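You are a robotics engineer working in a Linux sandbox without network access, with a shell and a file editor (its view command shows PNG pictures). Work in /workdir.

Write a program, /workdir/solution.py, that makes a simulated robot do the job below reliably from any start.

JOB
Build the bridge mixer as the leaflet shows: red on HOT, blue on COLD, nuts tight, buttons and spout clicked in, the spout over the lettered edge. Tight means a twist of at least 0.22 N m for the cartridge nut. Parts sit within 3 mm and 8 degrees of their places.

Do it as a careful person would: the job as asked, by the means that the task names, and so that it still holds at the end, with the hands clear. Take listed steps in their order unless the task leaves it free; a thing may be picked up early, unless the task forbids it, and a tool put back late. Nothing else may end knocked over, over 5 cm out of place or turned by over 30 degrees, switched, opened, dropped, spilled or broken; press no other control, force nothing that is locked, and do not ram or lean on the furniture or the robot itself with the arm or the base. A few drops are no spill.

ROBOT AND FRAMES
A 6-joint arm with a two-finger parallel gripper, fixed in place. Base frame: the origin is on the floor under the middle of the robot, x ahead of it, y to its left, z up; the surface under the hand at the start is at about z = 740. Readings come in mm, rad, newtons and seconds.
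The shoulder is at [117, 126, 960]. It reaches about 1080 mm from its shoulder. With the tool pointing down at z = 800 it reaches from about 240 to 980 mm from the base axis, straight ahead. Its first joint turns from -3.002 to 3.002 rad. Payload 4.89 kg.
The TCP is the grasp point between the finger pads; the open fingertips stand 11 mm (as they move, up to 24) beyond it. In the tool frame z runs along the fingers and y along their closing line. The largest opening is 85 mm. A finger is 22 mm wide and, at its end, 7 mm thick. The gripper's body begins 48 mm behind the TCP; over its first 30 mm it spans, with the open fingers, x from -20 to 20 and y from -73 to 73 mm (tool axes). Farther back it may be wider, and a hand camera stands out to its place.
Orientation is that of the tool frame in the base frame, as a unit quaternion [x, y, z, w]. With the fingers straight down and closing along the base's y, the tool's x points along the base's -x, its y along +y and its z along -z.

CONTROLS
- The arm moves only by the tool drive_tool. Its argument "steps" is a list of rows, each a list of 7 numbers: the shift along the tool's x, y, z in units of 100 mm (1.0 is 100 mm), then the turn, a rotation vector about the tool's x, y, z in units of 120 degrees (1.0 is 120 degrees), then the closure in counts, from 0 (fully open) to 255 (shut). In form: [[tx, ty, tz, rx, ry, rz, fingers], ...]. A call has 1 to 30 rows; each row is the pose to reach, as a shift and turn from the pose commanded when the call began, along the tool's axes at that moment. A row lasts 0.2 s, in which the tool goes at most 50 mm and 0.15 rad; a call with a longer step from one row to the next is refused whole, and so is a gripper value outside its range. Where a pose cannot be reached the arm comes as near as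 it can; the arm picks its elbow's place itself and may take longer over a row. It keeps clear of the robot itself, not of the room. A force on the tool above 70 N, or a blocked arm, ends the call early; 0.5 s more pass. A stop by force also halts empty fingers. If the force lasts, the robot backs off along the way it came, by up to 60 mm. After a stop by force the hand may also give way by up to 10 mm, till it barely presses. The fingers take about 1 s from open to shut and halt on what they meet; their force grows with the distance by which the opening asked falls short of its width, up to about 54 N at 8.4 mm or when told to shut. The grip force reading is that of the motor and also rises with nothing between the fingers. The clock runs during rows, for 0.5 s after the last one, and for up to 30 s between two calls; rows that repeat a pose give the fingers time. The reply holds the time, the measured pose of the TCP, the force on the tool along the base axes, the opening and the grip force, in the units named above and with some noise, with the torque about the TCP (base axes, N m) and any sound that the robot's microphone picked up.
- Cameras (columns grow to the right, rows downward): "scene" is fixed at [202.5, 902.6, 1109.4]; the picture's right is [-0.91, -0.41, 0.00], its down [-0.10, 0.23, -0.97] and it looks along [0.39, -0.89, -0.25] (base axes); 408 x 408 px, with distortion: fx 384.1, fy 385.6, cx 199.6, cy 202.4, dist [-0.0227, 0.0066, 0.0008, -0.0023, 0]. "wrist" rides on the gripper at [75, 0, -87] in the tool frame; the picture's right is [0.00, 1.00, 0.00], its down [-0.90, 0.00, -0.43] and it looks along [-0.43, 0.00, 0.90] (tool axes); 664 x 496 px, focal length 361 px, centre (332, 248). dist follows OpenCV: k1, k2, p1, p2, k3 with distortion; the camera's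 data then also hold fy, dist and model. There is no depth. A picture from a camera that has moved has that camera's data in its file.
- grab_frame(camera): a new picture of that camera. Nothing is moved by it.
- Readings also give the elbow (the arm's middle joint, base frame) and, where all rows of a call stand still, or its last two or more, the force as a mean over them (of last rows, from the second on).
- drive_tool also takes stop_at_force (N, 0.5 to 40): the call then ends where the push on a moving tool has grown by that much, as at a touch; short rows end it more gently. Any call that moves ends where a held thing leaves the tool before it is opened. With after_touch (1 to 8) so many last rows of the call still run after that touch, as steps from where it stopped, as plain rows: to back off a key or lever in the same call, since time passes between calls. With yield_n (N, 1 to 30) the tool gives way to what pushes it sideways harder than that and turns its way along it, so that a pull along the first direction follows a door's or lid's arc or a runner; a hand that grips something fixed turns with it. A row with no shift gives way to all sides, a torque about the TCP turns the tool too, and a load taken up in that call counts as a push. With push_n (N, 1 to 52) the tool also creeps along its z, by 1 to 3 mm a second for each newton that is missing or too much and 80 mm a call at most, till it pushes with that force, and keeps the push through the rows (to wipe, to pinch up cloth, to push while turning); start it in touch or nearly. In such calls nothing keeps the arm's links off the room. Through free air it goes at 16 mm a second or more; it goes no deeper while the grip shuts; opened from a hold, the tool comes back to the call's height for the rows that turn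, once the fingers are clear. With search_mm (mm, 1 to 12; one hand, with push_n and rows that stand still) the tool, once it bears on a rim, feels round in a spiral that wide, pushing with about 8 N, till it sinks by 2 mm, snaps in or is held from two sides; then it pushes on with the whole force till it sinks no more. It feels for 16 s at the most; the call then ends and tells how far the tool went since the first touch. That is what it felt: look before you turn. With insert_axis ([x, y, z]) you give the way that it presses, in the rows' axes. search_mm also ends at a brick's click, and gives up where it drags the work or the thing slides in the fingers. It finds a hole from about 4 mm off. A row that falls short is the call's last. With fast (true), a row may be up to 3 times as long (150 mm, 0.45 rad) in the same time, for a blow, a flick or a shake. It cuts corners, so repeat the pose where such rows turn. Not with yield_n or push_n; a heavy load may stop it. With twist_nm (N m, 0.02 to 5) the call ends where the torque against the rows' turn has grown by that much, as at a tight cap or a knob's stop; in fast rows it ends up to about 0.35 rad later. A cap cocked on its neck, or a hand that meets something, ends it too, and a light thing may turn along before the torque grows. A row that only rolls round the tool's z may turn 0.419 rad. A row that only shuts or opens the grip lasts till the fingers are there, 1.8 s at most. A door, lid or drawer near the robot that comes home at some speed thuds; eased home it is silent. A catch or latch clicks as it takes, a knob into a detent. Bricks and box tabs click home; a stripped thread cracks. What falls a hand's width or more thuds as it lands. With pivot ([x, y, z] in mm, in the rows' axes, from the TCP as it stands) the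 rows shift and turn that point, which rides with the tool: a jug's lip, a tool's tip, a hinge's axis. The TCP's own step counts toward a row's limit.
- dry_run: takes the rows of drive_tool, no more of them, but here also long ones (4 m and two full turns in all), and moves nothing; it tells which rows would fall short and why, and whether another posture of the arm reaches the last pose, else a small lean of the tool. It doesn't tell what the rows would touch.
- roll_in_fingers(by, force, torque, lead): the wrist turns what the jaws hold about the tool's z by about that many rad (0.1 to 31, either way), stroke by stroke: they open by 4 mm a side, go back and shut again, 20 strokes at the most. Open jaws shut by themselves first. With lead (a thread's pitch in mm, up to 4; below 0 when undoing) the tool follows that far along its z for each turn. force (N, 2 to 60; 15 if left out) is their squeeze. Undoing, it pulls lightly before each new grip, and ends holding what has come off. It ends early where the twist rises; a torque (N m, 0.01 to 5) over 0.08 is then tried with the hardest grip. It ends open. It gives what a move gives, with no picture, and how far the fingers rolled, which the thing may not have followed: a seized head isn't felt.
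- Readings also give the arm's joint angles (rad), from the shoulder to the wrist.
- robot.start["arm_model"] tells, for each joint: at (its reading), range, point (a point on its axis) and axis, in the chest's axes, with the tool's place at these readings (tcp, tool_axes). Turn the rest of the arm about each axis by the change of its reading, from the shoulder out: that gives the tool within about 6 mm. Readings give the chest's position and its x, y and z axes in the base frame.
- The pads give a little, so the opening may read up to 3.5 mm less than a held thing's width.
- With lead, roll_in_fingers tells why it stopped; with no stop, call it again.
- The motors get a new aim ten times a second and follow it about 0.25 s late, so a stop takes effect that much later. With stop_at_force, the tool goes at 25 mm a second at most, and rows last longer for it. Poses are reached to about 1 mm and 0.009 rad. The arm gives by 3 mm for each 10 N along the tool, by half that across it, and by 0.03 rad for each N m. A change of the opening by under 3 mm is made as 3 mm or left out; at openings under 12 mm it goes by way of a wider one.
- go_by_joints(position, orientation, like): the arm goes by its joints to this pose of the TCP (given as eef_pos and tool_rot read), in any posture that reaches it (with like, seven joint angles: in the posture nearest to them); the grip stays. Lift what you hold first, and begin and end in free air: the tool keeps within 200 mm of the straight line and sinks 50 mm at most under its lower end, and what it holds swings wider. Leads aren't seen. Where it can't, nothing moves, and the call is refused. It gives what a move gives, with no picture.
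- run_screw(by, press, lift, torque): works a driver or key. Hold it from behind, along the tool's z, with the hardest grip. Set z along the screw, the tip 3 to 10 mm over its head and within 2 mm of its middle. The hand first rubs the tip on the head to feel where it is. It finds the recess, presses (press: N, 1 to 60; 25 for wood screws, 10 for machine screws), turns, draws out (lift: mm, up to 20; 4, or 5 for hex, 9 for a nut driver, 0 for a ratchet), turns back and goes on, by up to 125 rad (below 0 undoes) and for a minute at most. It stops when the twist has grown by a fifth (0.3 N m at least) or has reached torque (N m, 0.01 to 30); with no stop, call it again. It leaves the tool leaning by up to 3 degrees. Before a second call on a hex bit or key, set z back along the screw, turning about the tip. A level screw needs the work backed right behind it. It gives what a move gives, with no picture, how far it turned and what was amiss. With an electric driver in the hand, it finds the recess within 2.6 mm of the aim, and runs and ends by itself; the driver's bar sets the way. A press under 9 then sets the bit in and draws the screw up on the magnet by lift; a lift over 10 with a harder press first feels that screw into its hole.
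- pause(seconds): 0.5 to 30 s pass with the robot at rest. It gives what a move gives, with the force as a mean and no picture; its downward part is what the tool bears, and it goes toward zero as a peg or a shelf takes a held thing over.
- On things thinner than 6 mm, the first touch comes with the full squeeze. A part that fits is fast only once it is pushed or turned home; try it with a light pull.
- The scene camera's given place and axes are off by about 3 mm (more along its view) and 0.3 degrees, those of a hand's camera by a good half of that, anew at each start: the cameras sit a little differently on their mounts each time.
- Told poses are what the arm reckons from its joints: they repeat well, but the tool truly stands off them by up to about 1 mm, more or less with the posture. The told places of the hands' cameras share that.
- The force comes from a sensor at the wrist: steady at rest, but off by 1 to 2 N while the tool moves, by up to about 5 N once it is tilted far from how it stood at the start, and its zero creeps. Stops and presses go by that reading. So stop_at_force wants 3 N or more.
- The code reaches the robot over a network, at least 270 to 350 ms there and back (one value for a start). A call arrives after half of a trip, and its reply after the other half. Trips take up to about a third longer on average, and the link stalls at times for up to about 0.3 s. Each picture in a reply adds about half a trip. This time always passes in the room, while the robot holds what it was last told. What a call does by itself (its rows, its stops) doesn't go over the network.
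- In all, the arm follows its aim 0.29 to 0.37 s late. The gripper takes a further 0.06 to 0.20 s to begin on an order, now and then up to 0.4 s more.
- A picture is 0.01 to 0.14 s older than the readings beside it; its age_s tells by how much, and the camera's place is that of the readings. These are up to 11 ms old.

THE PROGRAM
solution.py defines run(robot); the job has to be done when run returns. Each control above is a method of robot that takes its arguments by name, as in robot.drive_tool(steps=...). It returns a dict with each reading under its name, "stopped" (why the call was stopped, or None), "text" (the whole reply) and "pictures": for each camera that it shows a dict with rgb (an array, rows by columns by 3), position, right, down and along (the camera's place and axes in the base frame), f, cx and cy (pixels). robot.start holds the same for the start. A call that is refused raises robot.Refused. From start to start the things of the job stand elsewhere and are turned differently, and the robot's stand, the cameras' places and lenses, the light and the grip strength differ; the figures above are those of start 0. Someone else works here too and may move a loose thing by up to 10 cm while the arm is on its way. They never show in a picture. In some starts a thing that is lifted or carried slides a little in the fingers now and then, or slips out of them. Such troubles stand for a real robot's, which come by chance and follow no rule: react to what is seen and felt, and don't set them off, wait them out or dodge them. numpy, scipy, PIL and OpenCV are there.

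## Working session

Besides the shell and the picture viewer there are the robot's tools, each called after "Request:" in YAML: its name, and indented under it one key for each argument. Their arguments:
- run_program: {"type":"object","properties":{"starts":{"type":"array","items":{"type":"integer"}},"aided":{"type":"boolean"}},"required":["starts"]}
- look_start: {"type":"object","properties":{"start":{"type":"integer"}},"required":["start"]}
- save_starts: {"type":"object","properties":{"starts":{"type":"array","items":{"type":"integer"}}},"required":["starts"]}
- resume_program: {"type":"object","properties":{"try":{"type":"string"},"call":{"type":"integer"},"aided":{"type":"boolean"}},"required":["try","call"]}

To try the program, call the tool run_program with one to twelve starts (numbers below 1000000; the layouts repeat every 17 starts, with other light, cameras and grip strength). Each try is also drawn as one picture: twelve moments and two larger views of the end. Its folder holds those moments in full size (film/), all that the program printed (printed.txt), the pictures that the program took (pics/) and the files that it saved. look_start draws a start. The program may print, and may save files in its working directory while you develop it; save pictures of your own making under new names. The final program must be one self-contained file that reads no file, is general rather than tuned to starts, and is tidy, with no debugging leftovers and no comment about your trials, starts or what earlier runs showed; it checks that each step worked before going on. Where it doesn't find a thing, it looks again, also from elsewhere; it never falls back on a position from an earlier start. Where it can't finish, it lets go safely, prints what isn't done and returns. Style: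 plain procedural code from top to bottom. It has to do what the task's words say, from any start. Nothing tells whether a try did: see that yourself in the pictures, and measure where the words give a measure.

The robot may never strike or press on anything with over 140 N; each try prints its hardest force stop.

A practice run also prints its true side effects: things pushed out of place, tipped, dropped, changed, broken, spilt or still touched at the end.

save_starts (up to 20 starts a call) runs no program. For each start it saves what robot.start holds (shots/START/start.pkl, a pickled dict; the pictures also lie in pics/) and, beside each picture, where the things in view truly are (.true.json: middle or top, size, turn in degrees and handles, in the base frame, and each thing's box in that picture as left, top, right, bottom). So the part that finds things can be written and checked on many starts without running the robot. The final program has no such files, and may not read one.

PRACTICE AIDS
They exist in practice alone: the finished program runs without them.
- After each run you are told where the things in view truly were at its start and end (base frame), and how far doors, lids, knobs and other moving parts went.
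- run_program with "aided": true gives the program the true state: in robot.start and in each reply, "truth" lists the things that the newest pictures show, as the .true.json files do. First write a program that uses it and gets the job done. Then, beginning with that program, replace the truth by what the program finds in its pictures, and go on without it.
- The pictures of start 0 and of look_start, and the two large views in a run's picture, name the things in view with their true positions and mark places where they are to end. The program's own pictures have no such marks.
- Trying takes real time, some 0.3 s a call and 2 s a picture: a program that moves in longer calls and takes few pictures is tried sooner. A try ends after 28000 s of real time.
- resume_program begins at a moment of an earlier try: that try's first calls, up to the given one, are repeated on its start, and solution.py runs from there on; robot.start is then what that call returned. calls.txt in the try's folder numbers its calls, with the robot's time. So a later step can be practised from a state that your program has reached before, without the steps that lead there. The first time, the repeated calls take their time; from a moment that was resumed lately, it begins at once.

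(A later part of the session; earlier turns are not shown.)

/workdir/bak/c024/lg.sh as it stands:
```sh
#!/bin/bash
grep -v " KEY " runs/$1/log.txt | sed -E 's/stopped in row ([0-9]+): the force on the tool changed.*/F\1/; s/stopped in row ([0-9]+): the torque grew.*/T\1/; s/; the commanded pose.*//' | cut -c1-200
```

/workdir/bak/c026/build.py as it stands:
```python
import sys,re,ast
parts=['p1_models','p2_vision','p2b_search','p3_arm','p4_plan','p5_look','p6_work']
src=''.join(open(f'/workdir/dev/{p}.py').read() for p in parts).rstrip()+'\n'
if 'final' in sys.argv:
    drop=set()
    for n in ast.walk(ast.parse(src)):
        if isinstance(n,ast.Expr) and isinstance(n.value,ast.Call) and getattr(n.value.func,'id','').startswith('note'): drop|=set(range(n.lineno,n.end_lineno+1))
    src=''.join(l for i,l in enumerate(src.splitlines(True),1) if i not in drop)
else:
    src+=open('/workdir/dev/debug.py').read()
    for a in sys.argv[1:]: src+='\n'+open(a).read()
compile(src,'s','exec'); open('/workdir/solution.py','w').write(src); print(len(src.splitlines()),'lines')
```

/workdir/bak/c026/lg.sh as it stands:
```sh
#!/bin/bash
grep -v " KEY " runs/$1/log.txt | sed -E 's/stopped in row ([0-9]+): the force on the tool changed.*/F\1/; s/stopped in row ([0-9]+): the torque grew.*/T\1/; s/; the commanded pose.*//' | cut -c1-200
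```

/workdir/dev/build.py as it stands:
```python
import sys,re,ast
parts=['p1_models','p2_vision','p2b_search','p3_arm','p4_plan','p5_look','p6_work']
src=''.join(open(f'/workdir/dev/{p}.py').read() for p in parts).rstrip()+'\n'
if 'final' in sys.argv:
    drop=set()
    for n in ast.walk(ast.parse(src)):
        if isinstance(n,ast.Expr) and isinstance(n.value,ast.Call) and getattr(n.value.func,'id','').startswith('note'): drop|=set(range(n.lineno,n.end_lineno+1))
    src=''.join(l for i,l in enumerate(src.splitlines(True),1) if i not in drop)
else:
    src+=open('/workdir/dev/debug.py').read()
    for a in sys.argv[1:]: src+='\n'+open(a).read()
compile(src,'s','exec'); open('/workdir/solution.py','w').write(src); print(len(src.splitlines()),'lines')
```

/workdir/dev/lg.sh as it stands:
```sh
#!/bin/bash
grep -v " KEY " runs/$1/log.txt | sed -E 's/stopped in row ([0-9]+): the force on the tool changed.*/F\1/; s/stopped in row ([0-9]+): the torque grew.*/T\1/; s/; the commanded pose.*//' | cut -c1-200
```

View /workdir/runs/034_start86/film.png

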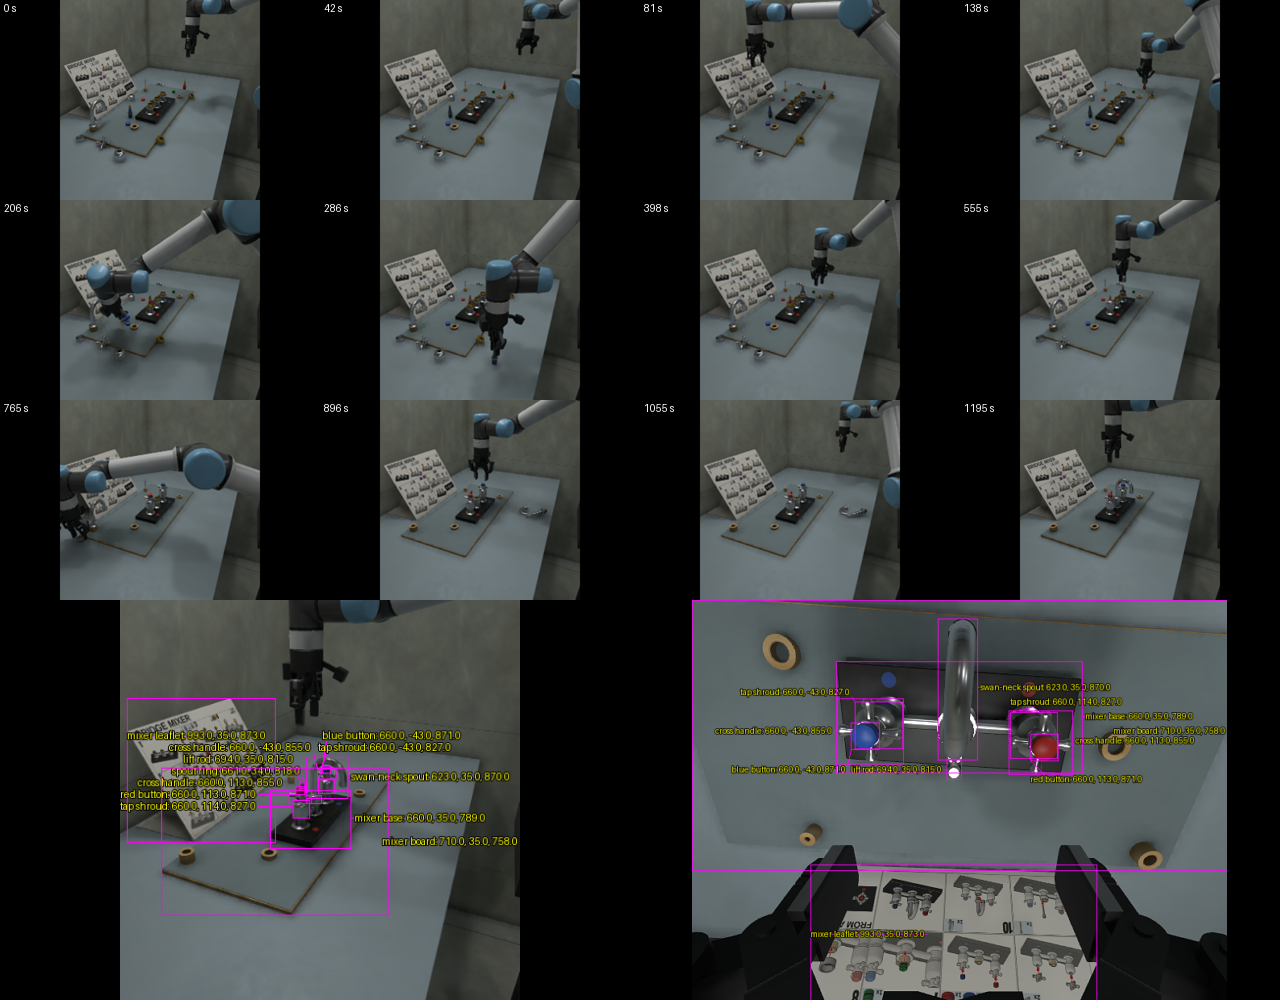

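View /workdir/runs/034_start90/film.png

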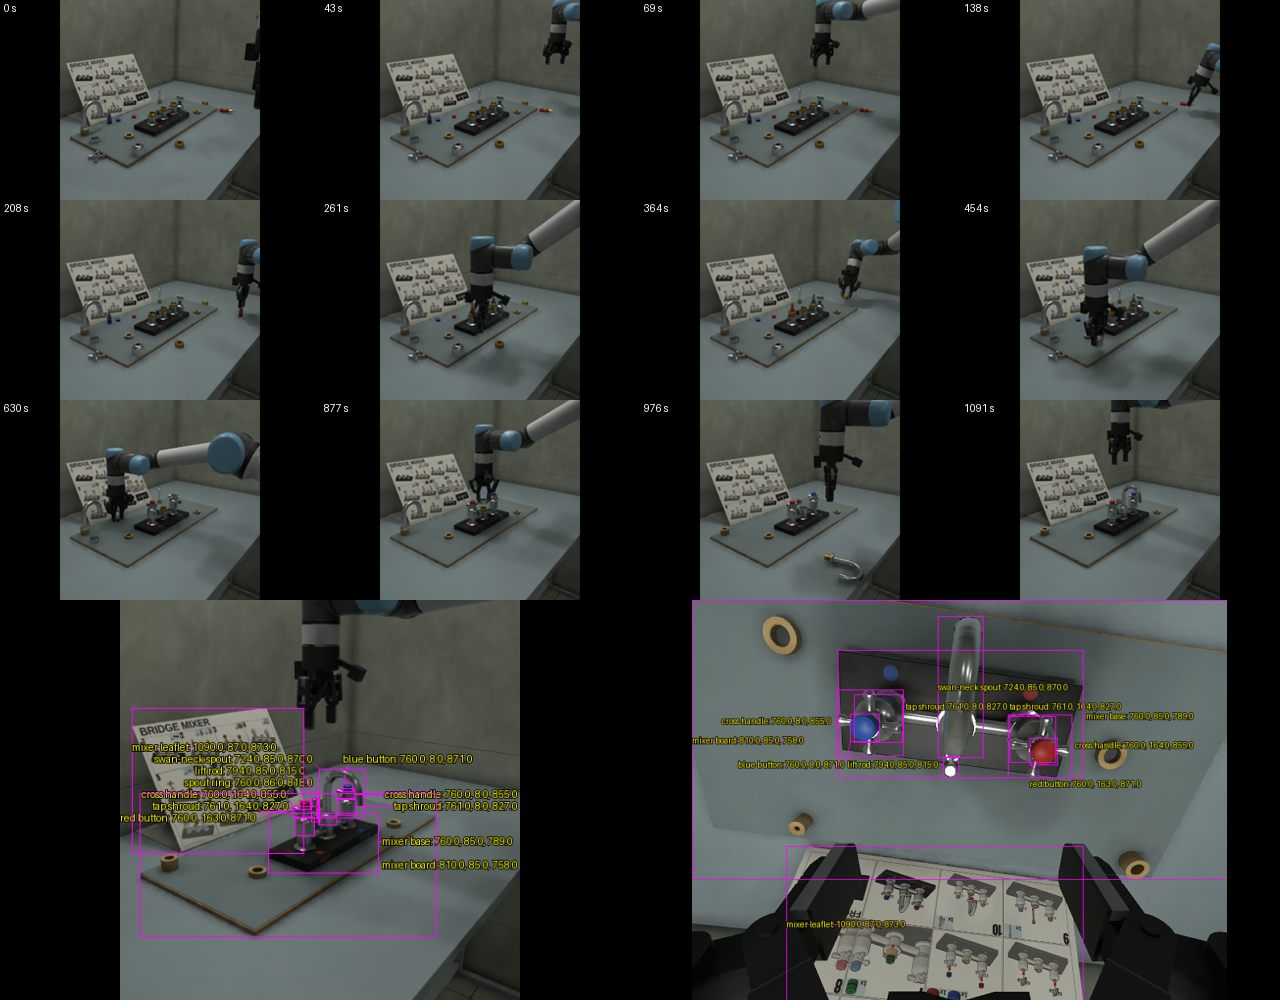

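```bash
cd /workdir && grep grab runs/034_start86/calls.txt | awk '$2>835 && $2<935' | tr '\n' ';'; python3 - <<'EOF'
import cv2, numpy as np
d='runs/034_start86'
calls=[l.split() for l in open(d+'/calls.txt') if 'grab' in l]
ks=[(int(c[0]),float(c[1])) for c in calls if 835<float(c[1])<935][:12]
ims=[]
for k,t in ks:
    im=cv2.resize(cv2.imread(f'{d}/pics/{k:03d}_wrist.png'),(498,372)); cv2.putText(im,f'{k} {t}s',(5,20),0,0.6,(0,255,255),2); ims.append(im)
while len(ims)%3: ims.append(ims[0]*0)
cv2.imwrite('/tmp/s86.png',np.vstack([np.hstack(ims[i:i+3]) for i in range(0,len(ims),3)]))
EOF
cat runs/034_start86/pics/002_wrist.json
```

```text
402 835.7 s grab_frame;408 849.1 s grab_frame;410 852.3 s grab_frame;412 855.5 s grab_frame;420 868.8 s grab_frame;429 889.1 s grab_frame;438 908.8 s grab_frame;447 929.4 s grab_frame;{"position": [607.6, 50.3, 1230.1], "right": [-0.002, 1.0, 0.0002], "down": [0.903, 0.0017, 0.4296], "along": [0.4296, 0.001, -0.903], "f": 361.1, "cx": 332.0, "cy": 248.0, "age_s": 0.026}[ WARN:0@0.007] global loadsave.cpp:275 findDecoder imread_('runs/034_start86/pics/402_wrist.png'): can't open/read file: check file path/integrity
Traceback (most recent call last):
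  File "<stdin>", line 7, in <module>
cv2.error: OpenCV(4.12.0) /io/opencv/modules/imgproc/src/resize.cpp:4208: error: (-215:Assertion failed) !ssize.empty() in function 'resize'
```

View /tmp/s86.png

```text
The path /tmp/s86.png does not exist. Please provide a valid path.
```

```bash
cd /workdir && ls runs/034_start86/pics/*.png | xargs -n1 basename | tr '\n' ' '; echo; grep -c grab runs/034_start86/calls.txt; awk '$1>=385 && $1<=422' runs/034_start86/calls.txt | tr '\n' ';'; df -h /workdir | tail -1
```

```text
000_scene.png 000_wrist.png 002_wrist.png 005_wrist.png 007_wrist.png 010_wrist.png 012_wrist.png 015_wrist.png 017_wrist.png 020_wrist.png 022_wrist.png 025_wrist.png 028_wrist.png 030_wrist.png 033_wrist.png 035_wrist.png 038_wrist.png 040_wrist.png 043_wrist.png 045_wrist.png 048_wrist.png 050_wrist.png 053_wrist.png 055_wrist.png 058_wrist.png 060_wrist.png 063_wrist.png 066_wrist.png 068_wrist.png 071_wrist.png 073_wrist.png 079_wrist.png 086_wrist.png 089_wrist.png 091_wrist.png 093_wrist.png 098_wrist.png 102_wrist.png 104_wrist.png 106_wrist.png 108_wrist.png 111_wrist.png 113_wrist.png 115_wrist.png 118_wrist.png 123_wrist.png 127_wrist.png 129_wrist.png 131_wrist.png 134_wrist.png 136_wrist.png 138_wrist.png 141_wrist.png 143_wrist.png 149_wrist.png 155_wrist.png 157_wrist.png 159_wrist.png 165_wrist.png 172_wrist.png 174_wrist.png 176_wrist.png 178_wrist.png 184_wrist.png 216_wrist.png 219_wrist.png 221_wrist.png 223_wrist.png 228_wrist.png 265_wrist.png 268_wrist.png 270_wrist.png 272_wrist.png 277_wrist.png 284_wrist.png 286_wrist.png 288_wrist.png 290_wrist.png 296_wrist.png 302_wrist.png 304_wrist.png 306_wrist.png 308_wrist.png 314_wrist.png 316_wrist.png 322_wrist.png 324_wrist.png 326_wrist.png 328_wrist.png 334_wrist.png 341_wrist.png 343_wrist.png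 345_wrist.png 347_wrist.png 353_wrist.png 359_wrist.png 361_wrist.png 363_wrist.png 365_wrist.png 371_wrist.png 386_wrist.png 388_wrist.png 390_wrist.png 393_wrist.png 398_wrist.png 405_wrist.png 407_wrist.png 409_wrist.png 411_wrist.png 418_wrist.png 424_wrist.png 426_wrist.png 428_wrist.png 430_wrist.png 437_wrist.png 443_wrist.png 445_wrist.png 447_wrist.png 449_wrist.png 455_wrist.png 458_wrist.png 460_wrist.png 468_wrist.png 477_wrist.png 487_wrist.png 496_wrist.png 506_wrist.png 508_wrist.png 510_wrist.png 512_wrist.png 514_wrist.png 516_wrist.png 518_wrist.png 521_wrist.png 523_wrist.png 525_wrist.png 527_wrist.png 529_wrist.png 531_wrist.png 533_wrist.png 535_wrist.png 537_wrist.png 539_wrist.png 541_wrist.png 543_wrist.png 545_wrist.png 547_wrist.png 549_wrist.png 551_wrist.png 554_wrist.png 556_wrist.png 558_wrist.png 560_wrist.png 562_wrist.png 564_wrist.png 566_wrist.png 568_wrist.png 570_wrist.png 572_wrist.png 574_wrist.png 576_wrist.png 578_wrist.png 581_wrist.png 583_wrist.png 585_wrist.png 590_wrist.png 597_wrist.png 607_wrist.png 610_wrist.png 
167
385 801.5 s drive_tool;386 803.2 s drive_tool;387 804.3 s drive_tool;388 806.6 s drive_tool;389 809.9 s drive_tool;390 810.1 s grab_frame;391 812.4 s drive_tool;392 813.5 s drive_tool;393 816.1 s drive_tool;394 817.4 s drive_tool;395 818.9 s drive_tool;396 819.2 s grab_frame;397 823.3 s drive_tool;398 823.6 s grab_frame;399 826.4 s drive_tool;400 826.7 s grab_frame;401 835.4 s drive_tool;402 835.7 s grab_frame;403 838.8 s drive_tool;404 840.5 s drive_tool;405 841.6 s drive_tool;406 844.0 s drive_tool;407 848.9 s drive_tool;408 849.1 s grab_frame;409 852.0 s drive_tool;410 852.3 s grab_frame;411 855.2 s drive_tool;412 855.5 s grab_frame;413 857.8 s drive_tool;414 859.4 s drive_tool;415 860.5 s drive_tool;416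 862.8 s drive_tool;417 864.3 s drive_tool;418 865.8 s drive_tool;419 868.5 s drive_tool;420 868.8 s grab_frame;421 870.9 s drive_tool;422 873.9 s drive_tool;/dev/vda        252G   12G   70G  15% /
```

```bash
cd /workdir && cat > /tmp/pp.py <<'EOF'
import cv2, numpy as np, glob, json
def pics(d):
    calls=[l.split() for l in open(d+'/calls.txt') if 'grab' in l]
    fs=sorted(glob.glob(d+'/pics/*_wrist.png'))[1:]
    assert len(fs)==len(calls),(len(fs),len(calls))
    return [(float(c[1]),f) for c,f in zip(calls,fs)]
def sheet(ims,n,out):
    while len(ims)%n: ims.append(ims[0]*0)
    cv2.imwrite(out,np.vstack([np.hstack(ims[i:i+n]) for i in range(0,len(ims),n)]))
EOF
python3 - <<'EOF'
exec(open('/tmp/pp.py').read())
ims=[]
for t,f in pics('runs/034_start86'):
    if 805<t<895:
        im=cv2.resize(cv2.imread(f),(498,372)); cv2.putText(im,f'{t}s',(5,20),0,0.6,(0,255,255),2); ims.append(im)
sheet(ims,3,'/tmp/s86.png')
EOF
```

```text
(no output)
```

View /tmp/s86.png

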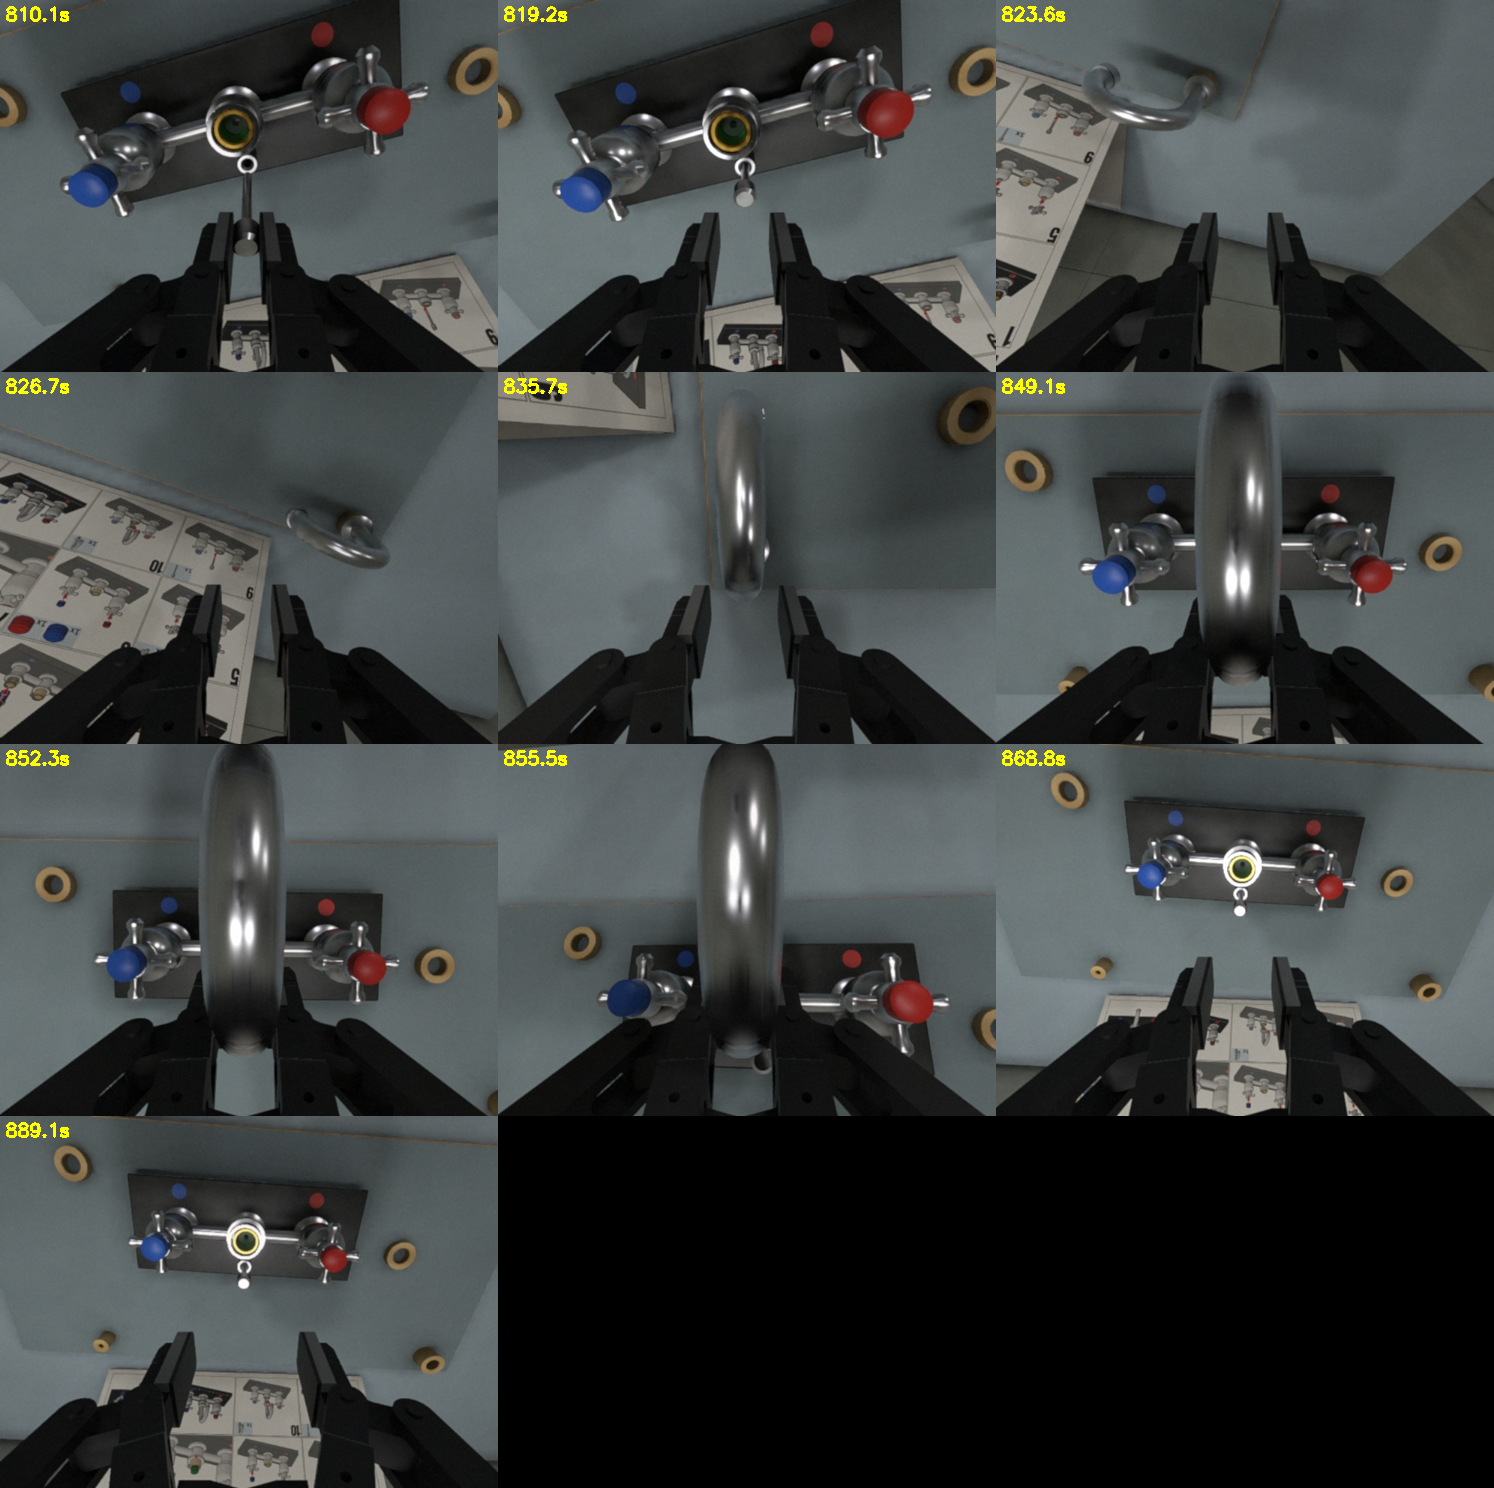

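```bash
cd /workdir && cp solution.py bak/solution_034.py && python3 dev/build.py && cat dev/rp.py && sed -n 60,120p dev/debug.py
```

```text
2083 lines
exec(open('/workdir/dev/ld.py').read())
scene.astray=set(); scene.clutter=[]; scene.missed=[]; scene.shapes=build_shapes(); HOLD=holders()
def V(run,k,restore=True):
    d=pickle.load(open(f'/workdir/runs/{run}/v{k:03d}.pkl','rb')); p=dict(d['meta'],rgb=cv2.imdecode(d['jpg'],1))
    if restore:
        scene.base=d['base']; arm.shoulder=np.array([60,0,960.]); arm.tool=arm.aim=d['tool']; arm.width=d['width']; arm.mount_error=d['mount']
        for key,items in d['state'].items():
            out=[]; h=0
            for n,w,ih in items:
                it=thing(n,w,HOLD[h][0] if n=='holder' else None); h+=n=='holder'; it.in_hand=ih; out.append(it)
            setattr(scene,key,out)
    v=make_view(p,d['tool'],d['width'],d['mount']); v.truth=d['truth']; v.tool=d['tool']; return v
def crop(v,point,half=60,scale=4,items=()):
    return overlay(g,v,list(items),project(v,np.array(point,float))[0],half,scale)
SHOULDER0=np.array(pickle.load(open('/workdir/shots/0/start.pkl','rb'))['arm_model']['point'][0])+(0,0,960.1)
for n in ('note','note_fit','note_hold','note_stock','note_grasp'): g[n]=lambda *a:None
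    note('hold w%.1f' % arm.width, 'q%.2f' % quality(item.model, item.where, [view]), true_error(item, item.where), 'firm', rel(firm), 'slid', rel(slid), 'SLID' * int(merit(slid) > merit(firm)))


def note_grasp(item, grasp):
    tool = item.where @ grasp.tool
    note('grasp', 'direct' if grasp.plan == 'fit' else 'PARK-' + grasp.plan, 'w%d p%d l%d o%d' % (grasp.width, np.degrees(np.arccos(np.clip(-grasp.tool[2, 2], -1, 1))), np.degrees(np.arccos(np.clip(-tool[2, 2], -1, 1))), grasp.opening - grasp.width), middle(item))


def note_stock():
    note('stock missing', [n for n in PARTS if missing(n)], 'real %d' % (time.time() - DBG.t0))


def note_end():
    note('end real %d' % (time.time() - DBG.t0))


_survey, _n = survey, [0]
def survey(round_):
    _n[0] += 1
    require(_n[0] < 7, 'test: too many surveys')
    _survey(round_)
```

Request:
run_program:
  starts: [86,90]
  aided: true

```text
start 86: the program ran to its end; ended at 840 s after 414 calls; force stops 0; side effects: none; picture: runs/035_start86/film.png
truly, at the start (base frame, mm): red cartridge middle [618.0, -317.0, 775.0], turned 173.0 degrees; tap shroud middle [636.0, 415.0, 757.0], turned -126.0 degrees; cross handle middle [740.0, 385.0, 757.0], turned -164.0 degrees; blue cartridge middle [749.0, 159.0, 787.0], turned 155.0 degrees; tap shroud middle [849.0, -14.0, 769.0], turned -111.0 degrees; cross handle middle [799.0, -319.0, 752.0], turned 35.0 degrees; flow limiter middle [660.0, -219.0, 760.0], turned 110.0 degrees; spout ring middle [852.0, 394.0, 748.0], turned -168.0 degrees; lift rod middle [835.0, -165.0, 793.0], turned -90.0 degrees; cartridge nut middle [537.0, 267.0, 755.0], turned -24.0 degrees; red button middle [784.0, -39.0, 758.0], turned -92.0 degrees;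 cartridge nut middle [539.0, -209.0, 755.0], turned 107.0 degrees; blue button middle [723.0, 223.0, 758.0], turned -34.0 degrees; swan-neck spout middle [838.0, 286.0, 819.0], turned 0.0 degrees; mixer base middle [660.0, 35.0, 789.0], turned -90.0 degrees; mixer board middle [710.0, 35.0, 758.0], turned -90.0 degrees
truly, at the end (base frame, mm): tap shroud middle [659.0, -43.0, 827.0], turned 162.0 degrees; cross handle middle [660.0, 113.0, 855.0], turned -180.0 degrees; tap shroud middle [659.0, 114.0, 827.0], turned -103.0 degrees; cross handle middle [660.0, -43.0, 855.0], turned -180.0 degrees; spout ring middle [660.0, 35.0, 818.0], turned -153.0 degrees; lift rod middle [694.0, 35.0, 815.0], turned -89.0 degrees; red button middle [660.0, 113.0, 871.0], turned -92.0 degrees; blue button middle [660.0, -43.0, 871.0], turned -59.0 degrees; swan-neck spout middle [623.0, 35.0, 870.0], turned -90.0 degrees; mixer base middle [660.0, 35.0, 789.0], turned -90.0 degrees; mixer board middle [710.0, 35.0, 758.0], turned -90.0 degrees; mixer leaflet middle [993.0, 35.0, 873.0], turned -88.0 degrees
blue button: stopped in row 8: the held thing left the tool; the commanded pose is now the measured one
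The mixer is built.

start 90: the program ran to its end; ended at 837 s after 411 calls; force stops 0; side effects: none; picture: runs/035_start90/film.png
truly, at the start (base frame, mm): red cartridge middle [595.0, -242.0, 753.0], turned -88.0 degrees; tap shroud middle [672.0, 350.0, 769.0], turned -166.0 degrees; cross handle middle [775.0, 448.0, 749.0], turned 135.0 degrees; blue cartridge middle [942.0, 242.0, 787.0], turned -40.0 degrees; tap shroud middle [785.0, -86.0, 769.0], turned 84.0 degrees; cross handle middle [896.0, -265.0, 757.0], turned -111.0 degrees; flow limiter middle [846.0, -183.0, 760.0], turned -18.0 degrees; spout ring middle [856.0, 391.0, 760.0], turned 87.0 degrees; lift rod middle [935.0, -115.0, 793.0], turned -90.0 degrees; cartridge nut middle [597.0, 202.0, 748.0], turned -106.0 degrees; red button middle [904.0, 124.0, 758.0], turned 136.0 degrees; cartridge nut middle [734.0, -268.0, 755.0], turned -149.0 degrees; blue button middle [932.0, 199.0, 758.0], turned 6.0 degrees; swan-neck spout middle [938.0, 336.0, 819.0], turned 0.0 degrees
truly, at the end (base frame, mm): tap shroud middle [760.0, 164.0, 827.0], turned 180.0 degrees; cross handle middle [760.0, 163.0, 855.0], turned 90.0 degrees; tap shroud middle [761.0, 7.0, 827.0], turned 106.0 degrees; cross handle middle [761.0, 7.0, 855.0], turned -180.0 degrees; spout ring middle [760.0, 85.0, 818.0], turned 116.0 degrees; lift rod middle [794.0, 85.0, 815.0], turned -91.0 degrees; red button middle [760.0, 163.0, 871.0], turned 158.0 degrees; blue button middle [760.0, 7.0, 871.0], turned -25.0 degrees; swan-neck spout middle [723.0, 85.0, 870.0], turned -90.0 degrees; mixer base middle [760.0, 85.0, 789.0], turned -90.0 degrees; mixer board middle [810.0, 85.0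, 758.0], turned -90.0 degrees; mixer leaflet middle [1090.0, 87.0, 873.0], turned -92.0 degrees
nut: it slipped out
The mixer is built.
```

```bash
cd /workdir && for r in 035_start86 035_start90; do bash dev/lg.sh $r | sed -n '/done lift rod/,$p'; done; python3 - <<'EOF'
exec(open('/tmp/pp.py').read())
ims=[]
for d,a,b in (('034_start90',880,965),):
  for t,f in pics('runs/'+d):
    if a<t<b:
        print(t,f, json.load(open(f[:-3]+'json')))
        im=cv2.resize(cv2.imread(f),(398,298)); cv2.putText(im,f'{t}s',(5,20),0,0.6,(0,255,255),2); ims.append(im)
sheet(ims,4,'/tmp/s90.png')
for t,f in pics('runs/034_start86'):
    if 830<t<860: print(t,f, json.load(open(f[:-3]+'json')))
EOF
```

```text
 773 p111 ===== done lift rod
 780 p113 inspect spout 0.55 0.55 0.55 moved (-0.1 -0.2 -0.3) ERR(-0.4 0.7 -1.9) tilt 3/3
 780 p113 grasp direct w17 p7 l4 o16 (837.6 286.7 817.1)
 788 p114 by hand (-0.0 0.2 -0.0) 0.33 0.32
 788 p114 near spout 0.33 0.55 moved (-0.2 0.1 0.4) ERR(-0.6 0.7 -1.5) tilt 3/3
 792 p114 in (0.2 0.5 0.3) None
 793 p114 width 17.90 17.70
 797 p114 lifted (-0.6 0.7 -1.1) 17.90 None
 802 p115 hold w17.9 q0.06 ERR(0.0 0.0 -1.3) tilt 0/0 firm (0.2 0.0 -0.1)(0.1 -0.1 0.5) q0.25 slid (0.4 0.0 0.1)(0.1 0.4 0.5) q0.27 SLID
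 802 p115 base shift (-0.3 -0.0 -0.0) 0.51
 805 p115 above (0.2 -0.0 -0.4)
 808 p115 lowered -0.30 (0.1 -0.4) (-0.8 0.5 0.9) F1
 813 p116 above spout (40.3 40.6 34.3 41.3 22.4 12.5) moved (-1.8 -0.6 -2.0) ERR(0.4 -0.1 -2.0) tilt 0/2
 813 p116 askew 0.14
 825 p116 TEXT ['heard: snap']
 825 p116 pressed (0.9 -0.1 1.1) (-2.8 2.0 24.4) True
 834 p118 above spout (46.4 46.5 44.0 45.1 41.9 44.8) moved (2.5 1.0 -0.0) ERR(0.9 0.9 -2.0) tilt 0/0
 834 p118 base shift (-0.3 -0.2 -0.0) 0.68
 834 p118 sits spout 0.49 (-0.2 0.4 -0.2) 0.36 0.42 moved (-0.5 0.0 -0.0) ERR(0.4 1.0 -2.0) tilt 0/0
 834 p118 ===== done spout
 840 p118 end real 1134
 763 p105 ===== done lift rod
 770 p107 inspect spout 0.61 0.61 0.61 moved (0.0 -0.5 0.4) ERR(1.0 1.4 -1.2) tilt 3/3
 770 p107 grasp direct w17 p37 l35 o16 (939.0 337.4 817.8)
 779 p108 by hand (-0.2 0.1 -0.1) 0.49 0.54
 779 p108 near spout 0.54 0.61 moved (-0.5 0.1 0.3) ERR(0.5 1.5 -0.9) tilt 2/3
 782 p108 in (0.1 -0.6 -0.1) None
 784 p108 width 18.00 17.70
 787 p108 lifted (0.2 0.5 -1.6) 18.00 None
 794 p109 hold w18.0 q0.40 ERR(1.2 1.1 -0.3) tilt 0/0 firm (-0.4 -0.1 0.3)(0.0 -0.3 0.0) q0.47 slid (-0.9 -0.0 1.1)(0.0 -0.5 0.1) q0.51 SLID
 794 p109 base shift (-0.3 0.5 -0.0) 0.67
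 797 p109 above (0.2 0.2 -0.7)
 800 p109 lowered -1.40 (-0.9 -0.3) (-0.1 -0.1 0.1) F1
 806 p110 above spout (37.6 42.1 48.7 43.5 48.6 18.4) moved (-2.0 0.6 -2.0) ERR(0.5 1.4 -1.8) tilt 0/2
 806 p110 askew -0.65
 818 p110 pressed (0.7 0.1 1.4) (-1.8 -1.6 24.8) False
 821 p110 TEXT ['heard: snap']
 821 p110 pressed (0.4 -0.5 0.6) (-7.5 -1.8 51.8) True
 830 p112 above spout (48.3 47.3 47.7 45.4 48.9 42.3) moved (2.9 -1.1 -0.0) ERR(2.3 1.3 -1.8) tilt 0/0
 830 p112 base shift (-0.0 0.2 -0.0) 0.64
 830 p112 sits spout 0.49 (0.2 -0.2 -2.0) 0.07 0.15 moved (-0.3 0.1 -2.0) ERR(2.0 1.4 -3.7) tilt 0/0
 830 p112 ===== done spout
 836 p112 end real 1179
885.6 runs/034_start90/pics/474_wrist.png {'position': [703.4, 136.8, 971.0], 'right': [0.6663, 0.7456, 0.0054], 'down': [0.6679, -0.6, 0.4403], 'along': [0.3315, -0.2898, -0.8979], 'f': 361.1, 'cx': 332.0, 'cy': 248.0, 'age_s': 0.031}
889.5 runs/034_start90/pics/476_wrist.png {'position': [877.1, -38.2, 998.5], 'right': [0.1323, 0.9912, 0.0007], 'down': [0.7859, -0.1053, 0.6094], 'along': [0.604, -0.0801, -0.7929], 'f': 361.1, 'cx': 332.0, 'cy': 248.0, 'age_s': 0.018}
892.6 runs/034_start90/pics/478_wrist.png {'position': [854.5, -175.4, 996.1], 'right': [0.1237, 0.9923, 0.0003], 'down': [0.8952, -0.1117, 0.4315], 'along': [0.4282, -0.0531, -0.9022], 'f': 361.1, 'cx': 332.0, 'cy': 248.0, 'age_s': 0.045}
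897.3 runs/034_start90/pics/480_wrist.png {'position': [870.9, -150.5, 976.9], 'right': [-0.4933, 0.8699, 0.0008], 'down': [0.7863, 0.4453, 0.4283], 'along': [0.3722, 0.2119, -0.9036], 'f': 361.1, 'cx': 332.0, 'cy': 248.0, 'age_s': 0.04}
909.6 runs/034_start90/pics/486_wrist.png {'position': [730.3, 48.1, 1002.8], 'right': [-0.5004, 0.8658, 0.0066], 'down': [0.7831, 0.4494, 0.4299], 'along': [0.3693, 0.2203, -0.9029], 'f': 361.1, 'cx': 332.0, 'cy': 248.0, 'age_s': 0.039}
918.8 runs/034_start90/pics/492_wrist.png {'position': [731.1, 49.4, 998.3], 'right': [-0.5007, 0.8657, -0.002], 'down': [0.7827, 0.4537, 0.4261], 'along': [0.3697, 0.2118, -0.9047], 'f': 361.1, 'cx': 332.0, 'cy': 248.0, 'age_s': 0.016}
922.9 runs/034_start90/pics/494_wrist.png {'position': [781.2, 368.0, 1051.6], 'right': [-0.3595, 0.9332, 0.0004], 'down': [0.6086, 0.2342, 0.7581], 'along': [0.7074, 0.2728, -0.6521], 'f': 361.1, 'cx': 332.0, 'cy': 248.0, 'age_s': 0.029}
926.0 runs/034_start90/pics/497_wrist.png {'position': [839.2, 204.4, 1046.1], 'right': [-0.3617, 0.9323, 0.0008], 'down': [0.74, 0.2866, 0.6085], 'along': [0.5671, 0.2207, -0.7936], 'f': 361.1, 'cx': 332.0, 'cy': 248.0, 'age_s': 0.033}
934.9 runs/034_start90/pics/499_wrist.png {'position': [915.2, 388.6, 985.7], 'right': [-0.7102, -0.703, -0.0377], 'down': [-0.6887, 0.7049, -0.1696], 'along': [0.1458, -0.0946, -0.9848], 'f': 361.1, 'cx': 332.0, 'cy': 248.0, 'age_s': 0.02}
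949.9 runs/034_start90/pics/505_wrist.png {'position': [764.1, 90.0, 1040.3], 'right': [-0.7094, 0.7048, -0.0064], 'down': [0.6906, 0.6933, -0.206], 'along': [-0.1408, -0.1505, -0.9786], 'f': 361.1, 'cx': 332.0, 'cy': 248.0, 'age_s': 0.015}
954.9 runs/034_start90/pics/507_wrist.png {'position': [764.3, 90.9, 1096.1], 'right': [-0.7093, 0.7049, -0.0064], 'down': [0.6907, 0.6932, -0.2059], 'along': [-0.1408, -0.1505, -0.9785], 'f': 361.1, 'cx': 332.0, 'cy': 248.0, 'age_s': 0.038}
958.9 runs/034_start90/pics/509_wrist.png {'position': [539.6, 307.0, 981.4], 'right': [-0.2627, 0.9649, -0.0071], 'down': [0.9445, 0.2556, -0.2066], 'along': [-0.1976, -0.061, -0.9784], 'f': 361.1, 'cx': 332.0, 'cy': 248.0, 'age_s': 0.025}
835.7 runs/034_start86/pics/449_wrist.png {'position': [836.6, 260.3, 970.4], 'right': [-1.0, 0.0053, 0.0009], 'down': [0.0054, 0.9343, 0.3563], 'along': [0.0011, 0.3563, -0.9343], 'f': 361.1, 'cx': 332.0, 'cy': 248.0, 'age_s': 0.025}
849.1 runs/034_start86/pics/455_wrist.png {'position': [600.9, 35.9, 1021.5], 'right': [0.0006, 1.0, 0.0003], 'down': [0.9516, -0.0007, 0.3071], 'along': [0.3071, -0.0001, -0.9516], 'f': 361.1, 'cx': 332.0, 'cy': 248.0, 'age_s': 0.043}
852.3 runs/034_start86/pics/458_wrist.png {'position': [625.5, 34.1, 1042.0], 'right': [-0.0141, 0.9999, 0.0064], 'down': [0.9976, 0.0137, 0.0675], 'along': [0.0674, 0.0073, -0.9977], 'f': 361.1, 'cx': 332.0, 'cy': 248.0, 'age_s': 0.027}
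855.5 runs/034_start86/pics/460_wrist.png {'position': [663.9, 41.5, 1025.1], 'right': [-0.0168, 0.9952, -0.0964], 'down': [0.9614, -0.0105, -0.275], 'along': [-0.2748, -0.0973, -0.9566], 'f': 361.1, 'cx': 332.0, 'cy': 248.0, 'age_s': 0.018}
```

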